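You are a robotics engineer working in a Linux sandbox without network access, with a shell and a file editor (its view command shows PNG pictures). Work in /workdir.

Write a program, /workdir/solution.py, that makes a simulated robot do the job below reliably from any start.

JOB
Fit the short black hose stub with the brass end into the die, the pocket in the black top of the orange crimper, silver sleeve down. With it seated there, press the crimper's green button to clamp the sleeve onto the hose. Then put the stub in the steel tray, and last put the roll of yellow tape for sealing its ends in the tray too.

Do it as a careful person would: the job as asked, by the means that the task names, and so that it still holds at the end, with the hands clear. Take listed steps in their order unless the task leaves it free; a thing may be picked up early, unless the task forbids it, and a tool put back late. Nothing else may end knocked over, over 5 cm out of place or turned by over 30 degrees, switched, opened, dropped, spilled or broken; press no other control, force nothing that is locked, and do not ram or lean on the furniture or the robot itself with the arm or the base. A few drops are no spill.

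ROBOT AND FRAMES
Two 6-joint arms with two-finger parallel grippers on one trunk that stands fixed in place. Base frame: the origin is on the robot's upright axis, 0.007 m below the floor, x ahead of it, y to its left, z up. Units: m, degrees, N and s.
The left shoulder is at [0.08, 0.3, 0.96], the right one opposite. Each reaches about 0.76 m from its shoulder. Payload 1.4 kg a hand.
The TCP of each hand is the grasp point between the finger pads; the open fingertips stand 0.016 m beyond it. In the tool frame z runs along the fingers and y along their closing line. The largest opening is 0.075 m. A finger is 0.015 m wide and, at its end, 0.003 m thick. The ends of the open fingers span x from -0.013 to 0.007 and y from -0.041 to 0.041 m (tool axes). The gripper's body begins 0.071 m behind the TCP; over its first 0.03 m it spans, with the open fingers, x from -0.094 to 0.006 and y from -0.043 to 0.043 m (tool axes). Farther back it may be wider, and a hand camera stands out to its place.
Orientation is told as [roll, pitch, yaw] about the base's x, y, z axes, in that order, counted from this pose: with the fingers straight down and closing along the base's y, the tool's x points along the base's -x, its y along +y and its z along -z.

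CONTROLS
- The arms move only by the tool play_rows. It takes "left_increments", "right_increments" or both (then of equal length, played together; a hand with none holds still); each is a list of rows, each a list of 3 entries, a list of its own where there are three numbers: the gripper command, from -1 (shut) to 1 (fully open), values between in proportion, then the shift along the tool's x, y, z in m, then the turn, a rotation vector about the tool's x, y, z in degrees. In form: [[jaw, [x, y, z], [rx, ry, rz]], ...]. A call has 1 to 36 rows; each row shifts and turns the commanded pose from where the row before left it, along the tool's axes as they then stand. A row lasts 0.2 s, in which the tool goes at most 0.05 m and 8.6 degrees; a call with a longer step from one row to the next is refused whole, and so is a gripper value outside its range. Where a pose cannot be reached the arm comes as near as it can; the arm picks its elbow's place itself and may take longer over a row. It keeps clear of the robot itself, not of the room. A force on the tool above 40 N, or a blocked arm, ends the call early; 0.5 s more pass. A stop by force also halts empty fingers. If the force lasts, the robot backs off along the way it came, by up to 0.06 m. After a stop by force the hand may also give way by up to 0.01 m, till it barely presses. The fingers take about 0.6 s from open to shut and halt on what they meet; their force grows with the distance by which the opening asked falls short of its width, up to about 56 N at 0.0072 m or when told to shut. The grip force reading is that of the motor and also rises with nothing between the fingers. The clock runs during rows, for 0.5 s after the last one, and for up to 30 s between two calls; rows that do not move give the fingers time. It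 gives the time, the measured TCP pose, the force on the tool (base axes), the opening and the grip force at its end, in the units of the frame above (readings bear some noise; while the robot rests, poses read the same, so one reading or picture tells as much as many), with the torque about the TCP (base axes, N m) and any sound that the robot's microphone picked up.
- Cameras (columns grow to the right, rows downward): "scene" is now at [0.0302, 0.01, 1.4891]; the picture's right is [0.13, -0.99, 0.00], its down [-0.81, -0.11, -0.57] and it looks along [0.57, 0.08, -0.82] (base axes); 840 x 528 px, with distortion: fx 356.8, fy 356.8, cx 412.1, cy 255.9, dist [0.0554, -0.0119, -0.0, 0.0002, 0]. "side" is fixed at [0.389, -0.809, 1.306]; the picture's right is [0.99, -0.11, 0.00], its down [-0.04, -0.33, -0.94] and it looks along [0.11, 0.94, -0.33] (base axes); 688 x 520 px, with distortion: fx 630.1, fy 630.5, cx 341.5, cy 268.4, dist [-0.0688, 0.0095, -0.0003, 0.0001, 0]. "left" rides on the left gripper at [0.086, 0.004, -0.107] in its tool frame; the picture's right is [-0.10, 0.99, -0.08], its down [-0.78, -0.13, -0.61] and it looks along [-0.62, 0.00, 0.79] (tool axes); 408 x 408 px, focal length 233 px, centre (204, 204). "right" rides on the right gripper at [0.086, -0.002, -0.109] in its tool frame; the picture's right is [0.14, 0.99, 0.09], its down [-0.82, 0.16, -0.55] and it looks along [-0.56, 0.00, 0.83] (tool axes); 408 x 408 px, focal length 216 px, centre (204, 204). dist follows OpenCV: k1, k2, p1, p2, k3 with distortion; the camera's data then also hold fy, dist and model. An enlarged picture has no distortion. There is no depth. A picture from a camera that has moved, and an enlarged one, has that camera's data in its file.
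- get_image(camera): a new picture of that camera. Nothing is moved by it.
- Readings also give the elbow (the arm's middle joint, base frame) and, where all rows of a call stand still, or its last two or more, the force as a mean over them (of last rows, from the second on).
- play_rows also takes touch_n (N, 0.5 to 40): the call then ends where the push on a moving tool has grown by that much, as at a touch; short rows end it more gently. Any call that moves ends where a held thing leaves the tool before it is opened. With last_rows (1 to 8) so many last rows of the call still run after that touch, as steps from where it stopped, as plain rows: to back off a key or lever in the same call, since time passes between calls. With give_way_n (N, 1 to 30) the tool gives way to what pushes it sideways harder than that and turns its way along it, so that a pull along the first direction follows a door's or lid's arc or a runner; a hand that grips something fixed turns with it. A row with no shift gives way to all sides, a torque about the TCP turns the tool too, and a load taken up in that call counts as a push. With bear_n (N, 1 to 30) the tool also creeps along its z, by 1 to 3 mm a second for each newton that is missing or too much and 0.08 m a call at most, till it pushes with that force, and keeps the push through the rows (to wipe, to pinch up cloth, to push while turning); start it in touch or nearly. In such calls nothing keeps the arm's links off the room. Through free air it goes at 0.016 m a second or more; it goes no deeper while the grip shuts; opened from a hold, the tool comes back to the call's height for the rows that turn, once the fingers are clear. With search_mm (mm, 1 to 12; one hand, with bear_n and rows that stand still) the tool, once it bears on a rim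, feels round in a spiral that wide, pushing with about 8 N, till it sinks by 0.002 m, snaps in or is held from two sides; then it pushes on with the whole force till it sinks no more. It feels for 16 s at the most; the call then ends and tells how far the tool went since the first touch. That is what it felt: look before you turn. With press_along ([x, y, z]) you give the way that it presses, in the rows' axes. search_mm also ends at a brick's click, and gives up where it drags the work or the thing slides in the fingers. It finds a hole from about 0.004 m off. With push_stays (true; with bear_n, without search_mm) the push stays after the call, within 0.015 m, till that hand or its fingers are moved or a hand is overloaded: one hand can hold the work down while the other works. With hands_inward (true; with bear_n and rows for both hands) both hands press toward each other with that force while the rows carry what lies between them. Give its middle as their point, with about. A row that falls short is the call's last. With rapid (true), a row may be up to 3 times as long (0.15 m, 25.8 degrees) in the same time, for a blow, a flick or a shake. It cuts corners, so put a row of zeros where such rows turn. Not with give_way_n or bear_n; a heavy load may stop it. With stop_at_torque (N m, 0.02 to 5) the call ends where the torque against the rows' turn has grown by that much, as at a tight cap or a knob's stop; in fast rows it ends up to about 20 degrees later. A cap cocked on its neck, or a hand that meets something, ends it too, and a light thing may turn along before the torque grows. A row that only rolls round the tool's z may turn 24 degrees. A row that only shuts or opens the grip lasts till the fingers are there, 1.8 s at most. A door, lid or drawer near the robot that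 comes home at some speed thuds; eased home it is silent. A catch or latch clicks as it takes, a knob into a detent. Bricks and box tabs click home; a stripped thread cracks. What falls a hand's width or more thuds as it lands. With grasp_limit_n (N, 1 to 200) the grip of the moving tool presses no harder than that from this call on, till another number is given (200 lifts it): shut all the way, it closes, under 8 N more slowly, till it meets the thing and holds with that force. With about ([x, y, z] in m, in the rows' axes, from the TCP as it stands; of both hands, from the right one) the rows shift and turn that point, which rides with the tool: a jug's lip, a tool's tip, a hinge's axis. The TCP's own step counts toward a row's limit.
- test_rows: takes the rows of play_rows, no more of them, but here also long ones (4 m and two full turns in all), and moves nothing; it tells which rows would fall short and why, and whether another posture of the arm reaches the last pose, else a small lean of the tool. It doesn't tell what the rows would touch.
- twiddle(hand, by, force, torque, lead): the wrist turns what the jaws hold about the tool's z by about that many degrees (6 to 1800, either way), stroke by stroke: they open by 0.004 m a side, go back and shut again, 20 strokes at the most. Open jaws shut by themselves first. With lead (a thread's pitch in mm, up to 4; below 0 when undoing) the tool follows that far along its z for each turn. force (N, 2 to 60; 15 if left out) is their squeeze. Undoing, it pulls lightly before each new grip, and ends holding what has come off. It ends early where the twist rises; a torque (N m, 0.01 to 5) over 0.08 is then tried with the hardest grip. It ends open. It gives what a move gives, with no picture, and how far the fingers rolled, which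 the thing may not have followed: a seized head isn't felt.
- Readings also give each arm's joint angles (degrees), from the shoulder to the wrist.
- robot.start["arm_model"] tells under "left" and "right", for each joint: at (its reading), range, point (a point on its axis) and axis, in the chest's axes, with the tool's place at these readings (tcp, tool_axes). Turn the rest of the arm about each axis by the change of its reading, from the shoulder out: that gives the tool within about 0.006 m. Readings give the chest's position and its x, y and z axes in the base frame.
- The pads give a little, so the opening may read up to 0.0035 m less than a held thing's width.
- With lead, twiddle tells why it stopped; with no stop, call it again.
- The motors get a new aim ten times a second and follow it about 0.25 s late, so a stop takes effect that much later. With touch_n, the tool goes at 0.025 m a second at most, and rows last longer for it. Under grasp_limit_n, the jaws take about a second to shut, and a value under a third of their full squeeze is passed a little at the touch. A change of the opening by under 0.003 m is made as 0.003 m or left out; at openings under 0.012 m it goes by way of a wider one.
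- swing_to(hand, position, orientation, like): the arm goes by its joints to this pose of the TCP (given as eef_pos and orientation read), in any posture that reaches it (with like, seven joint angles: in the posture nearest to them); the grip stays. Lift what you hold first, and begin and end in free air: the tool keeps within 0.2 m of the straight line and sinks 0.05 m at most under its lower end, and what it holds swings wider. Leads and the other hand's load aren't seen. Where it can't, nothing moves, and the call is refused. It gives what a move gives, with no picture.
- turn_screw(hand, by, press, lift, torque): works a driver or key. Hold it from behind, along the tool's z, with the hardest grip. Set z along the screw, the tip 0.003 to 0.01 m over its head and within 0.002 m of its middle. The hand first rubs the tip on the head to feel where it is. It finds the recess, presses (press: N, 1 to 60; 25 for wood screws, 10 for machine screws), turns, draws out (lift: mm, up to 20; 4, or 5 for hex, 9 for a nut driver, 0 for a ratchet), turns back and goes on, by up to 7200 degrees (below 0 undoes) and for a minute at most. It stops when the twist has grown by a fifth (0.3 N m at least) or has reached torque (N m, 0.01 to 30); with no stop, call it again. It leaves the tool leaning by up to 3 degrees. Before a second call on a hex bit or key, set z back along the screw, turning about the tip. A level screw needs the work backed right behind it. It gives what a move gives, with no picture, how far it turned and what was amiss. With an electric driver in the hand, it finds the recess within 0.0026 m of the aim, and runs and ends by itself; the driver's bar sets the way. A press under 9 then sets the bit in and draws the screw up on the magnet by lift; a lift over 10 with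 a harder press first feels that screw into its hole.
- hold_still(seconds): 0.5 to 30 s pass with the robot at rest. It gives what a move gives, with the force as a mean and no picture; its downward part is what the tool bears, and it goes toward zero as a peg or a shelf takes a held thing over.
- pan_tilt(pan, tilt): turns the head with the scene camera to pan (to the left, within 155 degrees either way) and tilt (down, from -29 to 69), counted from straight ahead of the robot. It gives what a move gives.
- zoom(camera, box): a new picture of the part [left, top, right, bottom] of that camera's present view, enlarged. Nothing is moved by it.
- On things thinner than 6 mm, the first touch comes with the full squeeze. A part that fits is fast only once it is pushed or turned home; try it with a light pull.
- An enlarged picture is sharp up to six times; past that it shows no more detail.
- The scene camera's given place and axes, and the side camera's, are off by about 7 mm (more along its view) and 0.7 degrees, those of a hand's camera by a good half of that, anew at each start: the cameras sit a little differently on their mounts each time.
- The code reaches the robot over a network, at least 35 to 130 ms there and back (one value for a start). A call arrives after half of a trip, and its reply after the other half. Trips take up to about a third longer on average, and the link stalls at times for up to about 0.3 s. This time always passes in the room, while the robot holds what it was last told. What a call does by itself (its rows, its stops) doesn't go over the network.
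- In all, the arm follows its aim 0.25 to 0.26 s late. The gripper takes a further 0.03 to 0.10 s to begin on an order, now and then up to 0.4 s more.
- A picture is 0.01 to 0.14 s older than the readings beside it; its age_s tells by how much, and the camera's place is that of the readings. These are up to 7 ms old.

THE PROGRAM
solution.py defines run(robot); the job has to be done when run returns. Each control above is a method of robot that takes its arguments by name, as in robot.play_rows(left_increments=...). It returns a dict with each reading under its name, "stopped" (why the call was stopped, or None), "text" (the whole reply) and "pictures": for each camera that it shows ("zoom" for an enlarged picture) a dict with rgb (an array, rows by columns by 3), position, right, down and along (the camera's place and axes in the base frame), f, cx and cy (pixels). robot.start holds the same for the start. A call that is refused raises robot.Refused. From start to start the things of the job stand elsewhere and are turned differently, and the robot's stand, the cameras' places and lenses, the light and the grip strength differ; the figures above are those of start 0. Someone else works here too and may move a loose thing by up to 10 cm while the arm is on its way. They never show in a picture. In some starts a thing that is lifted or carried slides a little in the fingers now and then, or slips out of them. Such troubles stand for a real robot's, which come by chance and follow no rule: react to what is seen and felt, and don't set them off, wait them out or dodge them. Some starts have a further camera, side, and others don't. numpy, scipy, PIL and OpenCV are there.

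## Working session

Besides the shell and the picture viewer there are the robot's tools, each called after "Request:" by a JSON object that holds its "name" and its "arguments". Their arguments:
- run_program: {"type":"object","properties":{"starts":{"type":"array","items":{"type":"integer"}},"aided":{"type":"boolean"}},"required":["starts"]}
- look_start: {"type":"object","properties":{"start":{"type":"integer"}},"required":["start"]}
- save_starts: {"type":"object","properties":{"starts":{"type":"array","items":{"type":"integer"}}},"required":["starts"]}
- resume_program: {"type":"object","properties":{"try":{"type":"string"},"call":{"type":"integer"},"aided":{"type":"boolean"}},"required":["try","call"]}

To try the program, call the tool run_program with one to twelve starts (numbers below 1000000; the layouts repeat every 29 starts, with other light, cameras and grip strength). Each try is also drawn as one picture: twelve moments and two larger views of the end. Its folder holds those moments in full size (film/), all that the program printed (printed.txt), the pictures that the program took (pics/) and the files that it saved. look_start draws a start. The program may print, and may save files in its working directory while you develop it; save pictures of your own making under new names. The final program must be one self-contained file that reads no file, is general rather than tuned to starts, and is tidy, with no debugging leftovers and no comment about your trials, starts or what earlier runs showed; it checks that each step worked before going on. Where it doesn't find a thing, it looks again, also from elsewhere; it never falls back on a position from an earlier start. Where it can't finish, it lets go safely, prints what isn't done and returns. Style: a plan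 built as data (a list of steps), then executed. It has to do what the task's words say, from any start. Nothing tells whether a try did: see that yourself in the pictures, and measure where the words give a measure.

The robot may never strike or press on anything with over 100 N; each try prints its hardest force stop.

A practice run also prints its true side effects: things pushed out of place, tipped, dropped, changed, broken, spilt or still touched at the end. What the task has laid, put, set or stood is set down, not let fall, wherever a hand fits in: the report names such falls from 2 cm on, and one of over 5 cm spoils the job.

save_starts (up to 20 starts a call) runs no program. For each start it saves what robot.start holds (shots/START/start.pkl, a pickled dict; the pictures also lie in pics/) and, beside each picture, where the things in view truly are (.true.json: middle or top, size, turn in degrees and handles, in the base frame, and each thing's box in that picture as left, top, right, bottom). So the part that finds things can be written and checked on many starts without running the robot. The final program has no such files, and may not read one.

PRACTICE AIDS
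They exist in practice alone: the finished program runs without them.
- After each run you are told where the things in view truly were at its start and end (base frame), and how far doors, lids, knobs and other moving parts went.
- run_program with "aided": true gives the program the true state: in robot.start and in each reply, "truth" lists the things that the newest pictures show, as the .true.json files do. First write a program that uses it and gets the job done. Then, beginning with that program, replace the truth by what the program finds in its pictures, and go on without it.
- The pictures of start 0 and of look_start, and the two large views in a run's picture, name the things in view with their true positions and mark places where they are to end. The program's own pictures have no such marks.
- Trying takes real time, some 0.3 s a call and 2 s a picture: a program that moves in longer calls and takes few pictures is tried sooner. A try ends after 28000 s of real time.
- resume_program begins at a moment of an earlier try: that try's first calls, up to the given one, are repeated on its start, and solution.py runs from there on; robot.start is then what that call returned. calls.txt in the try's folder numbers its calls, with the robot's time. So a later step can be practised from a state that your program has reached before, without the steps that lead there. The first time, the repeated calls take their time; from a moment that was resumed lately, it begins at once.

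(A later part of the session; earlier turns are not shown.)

Request:
{"name": "run_program", "arguments": {"starts": [19,20,21,22,23,24,25,26,27,28]}}

```text
start 19: the program ran to its end; ended at 316 s after 211 calls; force stops 0; side effects: none; picture: runs/035_start19/film.png
truly, at the start (base frame, m): hydraulic hose stub middle [0.445, -0.052, 0.956], turned -98.0 degrees; crimper die top [0.677, -0.123, 0.936], turned -94.0 degrees; crimp button middle [0.571, -0.216, 0.912], slid to -0.0 (shut 0.0, open 0.004); parts tray middle [0.442, 0.154, 0.893], turned 67.0 degrees; electrical tape roll middle [0.537, 0.39, 0.885], turned 142.0 degrees; rusty brake rotor middle [0.471, -0.642, 0.893], turned 133.0 degrees; crimper jaw middle [0.674, -0.157, 0.954], slid to 0.0 (shut 0.0, open 0.018); wheel spacer middle [0.708, 0.376, 0.883], turned 127.0 degrees
truly, at the end (base frame, m): hydraulic hose stub middle [0.431, 0.122, 0.891], turned -160.0 degrees; crimp button middle [0.571, -0.216, 0.912], slid to -0.0 (shut 0.0, open 0.004); parts tray middle [0.442, 0.156, 0.893], turned 67.0 degrees; electrical tape roll middle [0.473, 0.199, 0.889], turned 68.0 degrees; rusty brake rotor middle [0.471, -0.642, 0.893], turned 133.0 degrees; drill chuck middle [0.666, 0.58, 1.167], turned to 0.0 degrees (shut 0.0, open 360.0); drill press switch middle [0.603, 0.584, 1.346], turned to 0.0 degrees (shut 0.0, open 90.0)
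truly, parts that move: crimp button slides from 0 (shut) to 4 (open) mm: -0 at the start, -0 to 4 on the way, -0 at the end; crimper jaw slides from 0 (shut) to 18 (open) mm: 0 at the start, 0 to 14.2 on the way, 0.7 at the end; drill chuck turns from 0 (shut) to 360 (open) degrees: 0 at the start, 0 to 0 on the way, 0 at the end; drill press switch turns from 0 (shut) to 90 (open) degrees: 0 at the start, 0 to 0 on the way, 0 at the end; drill quill slides from 0 (shut) to 85 (open) mm: -0 at the start, -0 to -0 on the way, -0 at the end; drill feed lever turns from 0 (shut) to 85 (open) degrees: -0 at the start, -0 to -0 on the way, -0 at the end
Done: check the hands' cameras.
Done: find the crimper.
Done: calibrate the arms.
Done: find the tray, the tape and the stub.
Done: pick up the stub.
Done: seat the stub in the die.
Done: bring the hand to the button.
Done: see that the stub is seated.
Done: press the green button.
Done: see that the stub stayed seated.
Done: take the clamped stub.
Done: lay the stub in the tray.
Done: see that the stub is in the tray.
Done: find the tape and bring it in reach.
Could not pick up the tape: the roll slipped out of the fingers.
Done: find the tape and bring it in reach.
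Done: pick up the tape.
Could not lay the tape in the tray: the left arm was stopped on its way.
Done: find the tape and bring it in reach.
Done: pick up the tape.
Done: lay the tape in the tray.
Done: see that the tape is in the tray.
Done: clear the hands.

start 20: the program ran to its end; ended at 262 s after 176 calls; force stops 0; side effects: none; picture: runs/035_start20/film.png
truly, at the start (base frame, m): hydraulic hose stub middle [0.464, -0.125, 0.968], turned -90.0 degrees; crimp button middle [0.59, -0.295, 0.923], slid to -0.0 (shut 0.0, open 0.004); parts tray middle [0.499, 0.071, 0.904], turned 50.0 degrees; electrical tape roll middle [0.521, 0.29, 0.896], turned 167.0 degrees; rusty brake rotor middle [0.48, -0.629, 0.905], turned 26.0 degrees; wheel spacer middle [0.783, 0.211, 0.895], turned 94.0 degrees; crimper jaw middle [0.696, -0.242, 0.966], slid to 0.0 (shut 0.0, open 0.018)
truly, at the end (base frame, m): hydraulic hose stub middle [0.475, 0.04, 0.903], turned -170.0 degrees; crimp button middle [0.59, -0.295, 0.923], slid to -0.0 (shut 0.0, open 0.004); parts tray middle [0.5, 0.074, 0.904], turned 50.0 degrees; electrical tape roll middle [0.542, 0.092, 0.9], turned 151.0 degrees; rusty brake rotor middle [0.48, -0.629, 0.905], turned 26.0 degrees
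truly, parts that move: crimp button slides from 0 (shut) to 4 (open) mm: -0 at the start, -0 to 4 on the way, -0 at the end; crimper jaw slides from 0 (shut) to 18 (open) mm: 0 at the start, 0 to 14.1 on the way, 0.7 at the end; drill chuck turns from 0 (shut) to 360 (open) degrees: 0 at the start, 0 to 0 on the way, 0 at the end; drill press switch turns from 0 (shut) to 90 (open) degrees: 0 at the start, 0 to 0 on the way, 0 at the end; drill quill slides from 0 (shut) to 85 (open) mm: -0 at the start, -0 to -0 on the way, -0 at the end; drill feed lever turns from 0 (shut) to 85 (open) degrees: -0 at the start, -0 to -0 on the way, -0 at the end
Done: check the hands' cameras.
Done: find the crimper.
Done: calibrate the arms.
Done: find the tray, the tape and the stub.
Done: pick up the stub.
Done: seat the stub in the die.
Done: bring the hand to the button.
Done: see that the stub is seated.
Done: press the green button.
Done: see that the stub stayed seated.
Done: take the clamped stub.
Done: lay the stub in the tray.
Done: see that the stub is in the tray.
Done: find the tape and bring it in reach.
Could not pick up the tape: the roll is no longer where it was.
Done: find the tape and bring it in reach.
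Done: pick up the tape.
Done: lay the tape in the tray.
Done: see that the tape is in the tray.
Done: clear the hands.

start 21: the program ran to its end; ended at 234 s after 157 calls; force stops 0; side effects: none; picture: runs/035_start21/film.png
truly, at the start (base frame, m): hydraulic hose stub middle [0.56, -0.119, 0.965], turned -89.0 degrees; crimp button middle [0.708, -0.262, 0.92], slid to -0.0 (shut 0.0, open 0.004); parts tray middle [0.565, 0.118, 0.902], turned -85.0 degrees; electrical tape roll middle [0.547, 0.341, 0.894], turned 10.0 degrees; wheel spacer middle [0.792, 0.297, 0.892], turned 89.0 degrees; rusty brake rotor middle [0.701, -0.592, 0.902], turned 64.0 degrees; crimper jaw middle [0.803, -0.191, 0.963], slid to 0.0 (shut 0.0, open 0.018)
truly, at the end (base frame, m): hydraulic hose stub middle [0.6, 0.112, 0.9], turned 31.0 degrees; crimp button middle [0.708, -0.262, 0.92], slid to -0.0 (shut 0.0, open 0.004); parts tray middle [0.566, 0.119, 0.902], turned -85.0 degrees; electrical tape roll middle [0.545, 0.071, 0.898], turned -17.0 degrees; drill press switch middle [0.633, 0.534, 1.354], turned to 0.0 degrees (shut 0.0, open 90.0); drill chuck middle [0.696, 0.538, 1.176], turned to 0.0 degrees (shut 0.0, open 360.0)
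truly, parts that move: crimp button slides from 0 (shut) to 4 (open) mm: -0 at the start, -0 to 4 on the way, -0 at the end; crimper jaw slides from 0 (shut) to 18 (open) mm: 0 at the start, 0 to 14.2 on the way, 0.7 at the end; drill press switch turns from 0 (shut) to 90 (open) degrees: 0 at the start, 0 to 0 on the way, 0 at the end; drill chuck turns from 0 (shut) to 360 (open) degrees: 0 at the start, 0 to 0 on the way, 0 at the end; drill quill slides from 0 (shut) to 85 (open) mm: -0 at the start, -0 to -0 on the way, -0 at the end
Done: check the hands' cameras.
Done: find the crimper.
Done: calibrate the arms.
Done: find the tray, the tape and the stub.
Done: pick up the stub.
Done: seat the stub in the die.
Done: bring the hand to the button.
Done: see that the stub is seated.
Done: press the green button.
Done: see that the stub stayed seated.
Done: take the clamped stub.
Done: lay the stub in the tray.
Done: see that the stub is in the tray.
Done: find the tape and bring it in reach.
Done: pick up the tape.
Done: lay the tape in the tray.
Done: see that the tape is in the tray.
Done: clear the hands.

start 22: the program ran to its end; ended at 244 s after 160 calls; force stops 0; side effects: none; picture: runs/035_start22/film.png
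truly, at the start (base frame, m): hydraulic hose stub middle [0.49, -0.007, 0.966], turned -85.0 degrees; crimper die top [0.731, -0.037, 0.945], turned -83.0 degrees; crimp button middle [0.644, -0.147, 0.921], slid to -0.0 (shut 0.0, open 0.004); parts tray middle [0.473, 0.195, 0.902], turned 97.0 degrees; electrical tape roll middle [0.43, 0.442, 0.894], turned -118.0 degrees; wheel spacer middle [0.667, 0.42, 0.893], turned 105.0 degrees; rusty brake rotor middle [0.682, -0.548, 0.903], turned 148.0 degrees; crimper jaw middle [0.735, -0.071, 0.964], slid to 0.0 (shut 0.0, open 0.018)
truly, at the end (base frame, m): hydraulic hose stub middle [0.475, 0.178, 0.9], turned -151.0 degrees; crimper die top [0.731, -0.037, 0.945], turned -83.0 degrees; crimp button middle [0.644, -0.147, 0.921], slid to -0.0 (shut 0.0, open 0.004); parts tray middle [0.473, 0.195, 0.902], turned 97.0 degrees; electrical tape roll middle [0.489, 0.264, 0.898], turned -98.0 degrees; drill chuck middle [0.591, 0.652, 1.176], turned to 0.0 degrees (shut 0.0, open 360.0); drill press switch middle [0.529, 0.645, 1.355], turned to 0.0 degrees (shut 0.0, open 90.0); drill quill middle [0.591, 0.652, 1.3], slid to -0.0 (shut 0.0, open 0.085)
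truly, parts that move: crimp button slides from 0 (shut) to 4 (open) mm: -0 at the start, -0 to 3.7 on the way, -0 at the end; crimper jaw slides from 0 (shut) to 18 (open) mm: 0 at the start, 0 to 14.2 on the way, 0.7 at the end; drill chuck turns from 0 (shut) to 360 (open) degrees: 0 at the start, 0 to 0 on the way, 0 at the end; drill press switch turns from 0 (shut) to 90 (open) degrees: 0 at the start, 0 to 0 on the way, 0 at the end; drill quill slides from 0 (shut) to 85 (open) mm: -0 at the start, -0 to -0 on the way, -0 at the end; drill feed lever turns from 0 (shut) to 85 (open) degrees: -0 at the start, -0 to -0 on the way, -0 at the end
Done: check the hands' cameras.
Done: find the crimper.
Done: calibrate the arms.
Done: find the tray, the tape and the stub.
Done: pick up the stub.
Done: seat the stub in the die.
Done: bring the hand to the button.
Done: see that the stub is seated.
Done: press the green button.
Done: see that the stub stayed seated.
Done: take the clamped stub.
Done: lay the stub in the tray.
Done: see that the stub is in the tray.
Done: find the tape and bring it in reach.
Done: pick up the tape.
Done: lay the tape in the tray.
Done: see that the tape is in the tray.
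Done: clear the hands.

start 23: the program ran to its end; ended at 234 s after 155 calls; force stops 0; side effects: none; picture: runs/035_start23/film.png
truly, at the start (base frame, m): hydraulic hose stub middle [0.428, -0.022, 0.965], turned -93.0 degrees; crimper die top [0.673, -0.075, 0.944], turned -89.0 degrees; crimp button middle [0.575, -0.176, 0.92], slid to -0.0 (shut 0.0, open 0.004); parts tray middle [0.486, 0.242, 0.901], turned 79.0 degrees; electrical tape roll middle [0.426, 0.452, 0.893], turned 102.0 degrees; wheel spacer middle [0.639, 0.403, 0.892], turned 111.0 degrees; rusty brake rotor middle [0.52, -0.601, 0.902], turned 59.0 degrees; crimper jaw middle [0.673, -0.109, 0.963], slid to 0.0 (shut 0.0, open 0.018)
truly, at the end (base frame, m): hydraulic hose stub middle [0.513, 0.237, 0.9], turned 19.0 degrees; crimp button middle [0.575, -0.176, 0.92], slid to -0.0 (shut 0.0, open 0.004); parts tray middle [0.485, 0.242, 0.901], turned 79.0 degrees; electrical tape roll middle [0.451, 0.204, 0.897], turned 59.0 degrees; rusty brake rotor middle [0.52, -0.601, 0.902], turned 59.0 degrees; drill chuck middle [0.604, 0.624, 1.176], turned to 0.0 degrees (shut 0.0, open 360.0); drill press switch middle [0.542, 0.624, 1.354], turned to -0.0 degrees (shut 0.0, open 90.0); drill quill middle [0.604, 0.624, 1.299], slid to -0.0 (shut 0.0, open 0.085)
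truly, parts that move: crimp button slides from 0 (shut) to 4 (open) mm: -0 at the start, -0 to 4 on the way, -0 at the end; crimper jaw slides from 0 (shut) to 18 (open) mm: 0 at the start, 0 to 14.1 on the way, 0.7 at the end; drill chuck turns from 0 (shut) to 360 (open) degrees: 0 at the start, 0 to 0 on the way, 0 at the end; drill press switch turns from 0 (shut) to 90 (open) degrees: -0 at the start, -0 to -0 on the way, -0 at the end; drill quill slides from 0 (shut) to 85 (open) mm: -0 at the start, -0 to -0 on the way, -0 at the end
Done: check the hands' cameras.
Done: find the crimper.
Done: calibrate the arms.
Done: find the tray, the tape and the stub.
Done: pick up the stub.
Done: seat the stub in the die.
Done: bring the hand to the button.
Done: see that the stub is seated.
Done: press the green button.
Done: see that the stub stayed seated.
Done: take the clamped stub.
Done: lay the stub in the tray.
Done: see that the stub is in the tray.
Done: find the tape and bring it in reach.
Done: pick up the tape.
Done: lay the tape in the tray.
Done: see that the tape is in the tray.
Done: clear the hands.

start 24: the program ran to its end; ended at 131 s after 101 calls; force stops 7, the hardest at 62 N; side effects: hose stub is still touched; picture: runs/035_start24/film.png
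truly, at the start (base frame, m): hydraulic hose stub middle [0.484, -0.005, 0.958], turned -92.0 degrees; crimp button middle [0.644, -0.145, 0.913], slid to -0.0 (shut 0.0, open 0.004); parts tray middle [0.489, 0.197, 0.894], turned 100.0 degrees; electrical tape roll middle [0.396, 0.482, 0.886], turned 25.0 degrees; rusty brake rotor middle [0.668, -0.564, 0.895], turned 71.0 degrees; crimper jaw middle [0.735, -0.069, 0.956], slid to 0.0 (shut 0.0, open 0.018); wheel spacer middle [0.737, 0.386, 0.885], turned 62.0 degrees
truly, at the end (base frame, m): hydraulic hose stub middle [0.714, -0.058, 1.008], turned -99.0 degrees; crimp button middle [0.644, -0.145, 0.913], slid to -0.0 (shut 0.0, open 0.004); parts tray middle [0.489, 0.197, 0.894], turned 100.0 degrees; electrical tape roll middle [0.396, 0.482, 0.886], turned 25.0 degrees; crimper jaw middle [0.735, -0.069, 0.956], slid to -0.0 (shut 0.0, open 0.018); drill chuck middle [0.595, 0.654, 1.168], turned to 0.0 degrees (shut 0.0, open 360.0); drill press switch middle [0.533, 0.648, 1.347], turned to 0.0 degrees (shut 0.0, open 90.0); drill quill middle [0.595, 0.654, 1.292], slid to -0.0 (shut 0.0, open 0.085); heater hose middle [0.874, 0.271, 0.885]
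truly, parts that move: crimp button slides from 0 (shut) to 4 (open) mm: -0 at the start, -0 to -0 on the way, -0 at the end; crimper jaw slides from 0 (shut) to 18 (open) mm: 0 at the start, 0 to 0 on the way, -0 at the end; drill chuck turns from 0 (shut) to 360 (open) degrees: 0 at the start, 0 to 0 on the way, 0 at the end; drill press switch turns from 0 (shut) to 90 (open) degrees: 0 at the start, 0 to 0 on the way, 0 at the end; drill quill slides from 0 (shut) to 85 (open) mm: -0 at the start, -0 to -0 on the way, -0 at the end; drill feed lever turns from 0 (shut) to 85 (open) degrees: -0 at the start, -0 to -0 on the way, -0 at the end
Done: check the hands' cameras.
Done: find the crimper.
Done: calibrate the arms.
Done: find the tray, the tape and the stub.
Done: pick up the stub.
Done: seat the stub in the die.
Could not bring the hand to the button: the right arm was stopped on its way.
Could not bring the hand to the button: the right arm was stopped on its way.
Could not bring the hand to the button: the right arm was stopped on its way.
Could not bring the hand to the button: the right arm was stopped on its way.
Not done: bring the hand to the button; see that the stub is seated; press the green button; see that the stub stayed seated; take the clamped stub; lay the stub in the tray; see that the stub is in the tray; find the tape and bring it in reach; pick up the tape; lay the tape in the tray; see that the tape is in the tray; clear the hands.
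Could not clear the hands: the right arm was stopped on its way.
Could not clear the hands: the right arm was stopped on its way.
Could not clear the hands: the right arm was stopped on its way.

start 25: the program ran to its end; ended at 239 s after 160 calls; force stops 0; side effects: none; picture: runs/035_start25/film.png
truly, at the start (base frame, m): hydraulic hose stub middle [0.413, -0.054, 0.966], turned -93.0 degrees; crimper die top [0.651, -0.121, 0.945], turned -94.0 degrees; crimp button middle [0.545, -0.214, 0.921], slid to -0.0 (shut 0.0, open 0.004); parts tray middle [0.428, 0.131, 0.902], turned -88.0 degrees; electrical tape roll middle [0.496, 0.369, 0.894], turned 131.0 degrees; rusty brake rotor middle [0.448, -0.535, 0.903], turned 54.0 degrees; wheel spacer middle [0.683, 0.384, 0.893], turned 28.0 degrees
truly, at the end (base frame, m): hydraulic hose stub middle [0.413, 0.108, 0.9], turned -157.0 degrees; crimper die top [0.651, -0.121, 0.945], turned -94.0 degrees; crimp button middle [0.545, -0.214, 0.921], slid to -0.0 (shut 0.0, open 0.004); parts tray middle [0.428, 0.133, 0.902], turned -88.0 degrees; electrical tape roll middle [0.446, 0.184, 0.898], turned 109.0 degrees; rusty brake rotor middle [0.448, -0.535, 0.903], turned 54.0 degrees; drill chuck middle [0.636, 0.582, 1.176], turned to 0.0 degrees (shut 0.0, open 360.0); drill press switch middle [0.574, 0.586, 1.355], turned to -0.0 degrees (shut 0.0, open 90.0); drill quill middle [0.636, 0.582, 1.3], slid to -0.0 (shut 0.0, open 0.085)
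truly, parts that move: crimp button slides from 0 (shut) to 4 (open) mm: -0 at the start, -0 to 3.3 on the way, -0 at the end; drill chuck turns from 0 (shut) to 360 (open) degrees: 0 at the start, 0 to 0 on the way, 0 at the end; drill press switch turns from 0 (shut) to 90 (open) degrees: -0 at the start, -0 to -0 on the way, -0 at the end; drill quill slides from 0 (shut) to 85 (open) mm: -0 at the start, -0 to -0 on the way, -0 at the end; drill feed lever turns from 0 (shut) to 85 (open) degrees: -0 at the start, -0 to -0 on the way, -0 at the end; crimper jaw slides from 0 (shut) to 18 (open) mm: 0 at the start, 0 to 13.5 on the way, 0.8 at the end
Done: check the hands' cameras.
Done: find the crimper.
Done: calibrate the arms.
Done: find the tray, the tape and the stub.
Done: pick up the stub.
Done: seat the stub in the die.
Done: bring the hand to the button.
Done: see that the stub is seated.
Done: press the green button.
Done: see that the stub stayed seated.
Done: take the clamped stub.
Done: lay the stub in the tray.
Done: see that the stub is in the tray.
Done: find the tape and bring it in reach.
Done: pick up the tape.
Done: lay the tape in the tray.
Done: see that the tape is in the tray.
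Done: clear the hands.

start 26: the program ran to its end; ended at 247 s after 169 calls; force stops 0; side effects: none; picture: runs/035_start26/film.png
truly, at the start (base frame, m): hydraulic hose stub middle [0.47, -0.053, 0.965], turned -97.0 degrees; crimp button middle [0.595, -0.223, 0.92], slid to -0.0 (shut 0.0, open 0.004); parts tray middle [0.508, 0.129, 0.902], turned 69.0 degrees; electrical tape roll middle [0.569, 0.314, 0.894], turned -54.0 degrees; rusty brake rotor middle [0.511, -0.548, 0.902], turned 141.0 degrees; crimper jaw middle [0.7, -0.166, 0.963], slid to 0.0 (shut 0.0, open 0.018); wheel spacer middle [0.729, 0.372, 0.892], turned 111.0 degrees
truly, at the end (base frame, m): hydraulic hose stub middle [0.503, 0.105, 0.9], turned -164.0 degrees; crimp button middle [0.595, -0.223, 0.92], slid to -0.0 (shut 0.0, open 0.004); parts tray middle [0.508, 0.13, 0.902], turned 69.0 degrees; electrical tape roll middle [0.55, 0.17, 0.898], turned -74.0 degrees; rusty brake rotor middle [0.511, -0.548, 0.902], turned 141.0 degrees
truly, parts that move: crimp button slides from 0 (shut) to 4 (open) mm: -0 at the start, -0 to 4 on the way, -0 at the end; crimper jaw slides from 0 (shut) to 18 (open) mm: 0 at the start, 0 to 13.7 on the way, 0.7 at the end; drill chuck turns from 0 (shut) to 360 (open) degrees: 0 at the start, 0 to 0 on the way, 0 at the end; drill press switch turns from 0 (shut) to 90 (open) degrees: -0 at the start, -0 to -0 on the way, -0 at the end; drill quill slides from 0 (shut) to 85 (open) mm: -0 at the start, -0 to -0 on the way, -0 at the end
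Done: check the hands' cameras.
Done: find the crimper.
Done: calibrate the arms.
Done: find the tray, the tape and the stub.
Done: pick up the stub.
Done: seat the stub in the die.
Done: bring the hand to the button.
Done: see that the stub is seated.
Done: press the green button.
Done: see that the stub stayed seated.
Done: take the clamped stub.
Done: lay the stub in the tray.
Done: see that the stub is in the tray.
Done: find the tape and bring it in reach.
Done: pick up the tape.
Done: lay the tape in the tray.
Done: see that the tape is in the tray.
Done: clear the hands.

start 27: the program ran to its end; ended at 233 s after 155 calls; force stops 0; side effects: none; picture: runs/035_start27/film.png
truly, at the start (base frame, m): hydraulic hose stub middle [0.465, 0.009, 0.967], turned -93.0 degrees; crimp button middle [0.614, -0.134, 0.922], slid to -0.0 (shut 0.0, open 0.004); parts tray middle [0.478, 0.203, 0.903], turned 84.0 degrees; electrical tape roll middle [0.443, 0.5, 0.895], turned 42.0 degrees; rusty brake rotor middle [0.634, -0.47, 0.904], turned 45.0 degrees; wheel spacer middle [0.681, 0.493, 0.894], turned 66.0 degrees
truly, at the end (base frame, m): hydraulic hose stub middle [0.459, 0.185, 0.901], turned -162.0 degrees; crimp button middle [0.614, -0.134, 0.922], slid to -0.0 (shut 0.0, open 0.004); parts tray middle [0.476, 0.204, 0.903], turned 83.0 degrees; electrical tape roll middle [0.506, 0.25, 0.899], turned 9.0 degrees; drill chuck middle [0.608, 0.667, 1.177], turned to 0.0 degrees (shut 0.0, open 360.0); drill press switch middle [0.545, 0.663, 1.356], turned to 0.0 degrees (shut 0.0, open 90.0); drill quill middle [0.608, 0.667, 1.301], slid to -0.0 (shut 0.0, open 0.085); rusty brake rotor middle [0.634, -0.47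, 0.904], turned 45.0 degrees
truly, parts that move: crimp button slides from 0 (shut) to 4 (open) mm: -0 at the start, -0 to 3 on the way, -0 at the end; drill chuck turns from 0 (shut) to 360 (open) degrees: 0 at the start, 0 to 0 on the way, 0 at the end; drill press switch turns from 0 (shut) to 90 (open) degrees: 0 at the start, 0 to 0 on the way, 0 at the end; drill quill slides from 0 (shut) to 85 (open) mm: -0 at the start, -0 to -0 on the way, -0 at the end; crimper jaw slides from 0 (shut) to 18 (open) mm: 0 at the start, 0 to 14.2 on the way, 0.7 at the end
Done: check the hands' cameras.
Done: find the crimper.
Done: calibrate the arms.
Done: find the tray, the tape and the stub.
Done: pick up the stub.
Done: seat the stub in the die.
Done: bring the hand to the button.
Done: see that the stub is seated.
Done: press the green button.
Done: see that the stub stayed seated.
Done: take the clamped stub.
Done: lay the stub in the tray.
Done: see that the stub is in the tray.
Done: find the tape and bring it in reach.
Done: pick up the tape.
Done: lay the tape in the tray.
Done: see that the tape is in the tray.
Done: clear the hands.

start 28: the program ran to its end; ended at 258 s after 179 calls; force stops 0; side effects: none; picture: runs/035_start28/film.png
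truly, at the start (base frame, m): hydraulic hose stub middle [0.44, -0.025, 0.957], turned -80.0 degrees; crimper die top [0.68, -0.064, 0.936], turned -87.0 degrees; crimp button middle [0.587, -0.169, 0.912], slid to -0.0 (shut 0.0, open 0.004); parts tray middle [0.462, 0.169, 0.893], turned -98.0 degrees; electrical tape roll middle [0.42, 0.379, 0.885], turned 96.0 degrees; rusty brake rotor middle [0.569, -0.486, 0.894], turned 114.0 degrees; wheel spacer middle [0.605, 0.426, 0.884], turned 97.0 degrees; crimper jaw middle [0.682, -0.098, 0.955], slid to 0.0 (shut 0.0, open 0.018)
truly, at the end (base frame, m): hydraulic hose stub middle [0.448, 0.15, 0.891], turned -159.0 degrees; crimp button middle [0.587, -0.169, 0.912], slid to -0.0 (shut 0.0, open 0.004); parts tray middle [0.461, 0.17, 0.893], turned -98.0 degrees; electrical tape roll middle [0.491, 0.219, 0.889], turned 77.0 degrees; drill chuck middle [0.579, 0.632, 1.168], turned to 0.0 degrees (shut 0.0, open 360.0); drill press switch middle [0.517, 0.628, 1.346], turned to 0.0 degrees (shut 0.0, open 90.0); rusty brake rotor middle [0.569, -0.486, 0.894], turned 114.0 degrees; drill quill middle [0.579, 0.632, 1.291], slid to -0.0 (shut 0.0, open 0.085); wheel spacer middle [0.605, 0.426, 0.884], turned 97.0 degrees
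truly, parts that move: crimp button slides from 0 (shut) to 4 (open) mm: -0 at the start, -0 to 4 on the way, -0 at the end; crimper jaw slides from 0 (shut) to 18 (open) mm: 0 at the start, 0 to 14.1 on the way, 0.7 at the end; drill chuck turns from 0 (shut) to 360 (open) degrees: 0 at the start, 0 to 0 on the way, 0 at the end; drill press switch turns from 0 (shut) to 90 (open) degrees: 0 at the start, 0 to 0 on the way, 0 at the end; drill quill slides from 0 (shut) to 85 (open) mm: -0 at the start, -0 to -0 on the way, -0 at the end; drill feed lever turns from 0 (shut) to 85 (open) degrees: -0 at the start, -0 to -0 on the way, -0 at the end
Done: check the hands' cameras.
Done: find the crimper.
Done: calibrate the arms.
Done: find the tray, the tape and the stub.
Done: pick up the stub.
Done: seat the stub in the die.
Done: bring the hand to the button.
Done: see that the stub is seated.
Done: press the green button.
Done: see that the stub stayed seated.
Done: take the clamped stub.
Done: lay the stub in the tray.
Done: see that the stub is in the tray.
Done: find the tape and bring it in reach.
Could not pick up the tape: the roll is no longer where it was.
Done: find the tape and bring it in reach.
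Done: pick up the tape.
Done: lay the tape in the tray.
Done: see that the tape is in the tray.
Done: clear the hands.
```

```bash
cd /workdir && ls runs | tail -15 && cat runs/035_start24/printed.txt | tail -30 && wc -l runs/035_start24/calls.txt && cut -c1-200 runs/035_start24/calls.txt | tail -50
```

```text
034_start305
034_start306
034_start307
034_start308
034_start321
035_start19
035_start20
035_start21
035_start22
035_start23
035_start24
035_start25
035_start26
035_start27
035_start28
Done: check the hands' cameras.
Done: find the crimper.
Done: calibrate the arms.
Done: find the tray, the tape and the stub.
Done: pick up the stub.
Done: seat the stub in the die.
Could not bring the hand to the button: the right arm was stopped on its way.
Could not bring the hand to the button: the right arm was stopped on its way.
Could not bring the hand to the button: the right arm was stopped on its way.
Could not bring the hand to the button: the right arm was stopped on its way.
Not done: bring the hand to the button; see that the stub is seated; press the green button; see that the stub stayed seated; take the clamped stub; lay the stub in the tray; see that the stub is in the tray; find the tape and bring it in reach; pick up the tape; lay the tape in the tray; see that the tape is in the tray; clear the hands.
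Could not clear the hands: the right arm was stopped on its way.
Could not clear the hands: the right arm was stopped on its way.
Could not clear the hands: the right arm was stopped on its way.
101 runs/035_start24/calls.txt
52 82.9 s play_rows
53 83.9 s play_rows
54 84.9 s play_rows
55 84.9 s zoom
56 85.0 s zoom
57 86.5 s play_rows
58 87.5 s play_rows
59 88.4 s play_rows
60 89.4 s play_rows
61 90.4 s play_rows
62 90.5 s zoom
63 90.5 s zoom
64 92.2 s play_rows
65 93.2 s play_rows
66 94.2 s play_rows
67 95.2 s play_rows
68 95.3 s zoom
69 95.4 s zoom
70 96.8 s play_rows
71 97.8 s play_rows
72 98.8 s play_rows
73 99.8 s play_rows
74 100.8 s play_rows
75 100.8 s zoom
76 100.9 s zoom
77 103.2 s play_rows
78 103.2 s zoom
79 103.3 s zoom
80 105.6 s play_rows
81 105.7 s zoom
82 105.8 s zoom
83 107.0 s play_rows
84 108.5 s play_rows
85 110.4 s play_rows
86 112.0 s play_rows
87 112.8 s play_rows
88 114.2 s play_rows
89 115.5 s play_rows
90 116.3 s play_rows
91 117.6 s play_rows
92 118.9 s play_rows
93 119.7 s play_rows
94 121.0 s play_rows
95 122.3 s play_rows
96 123.1 s play_rows
97 124.2 s play_rows
98 128.4 s play_rows
99 129.5 s play_rows
100 130.5 s play_rows
101 131.4 s play_rows
```

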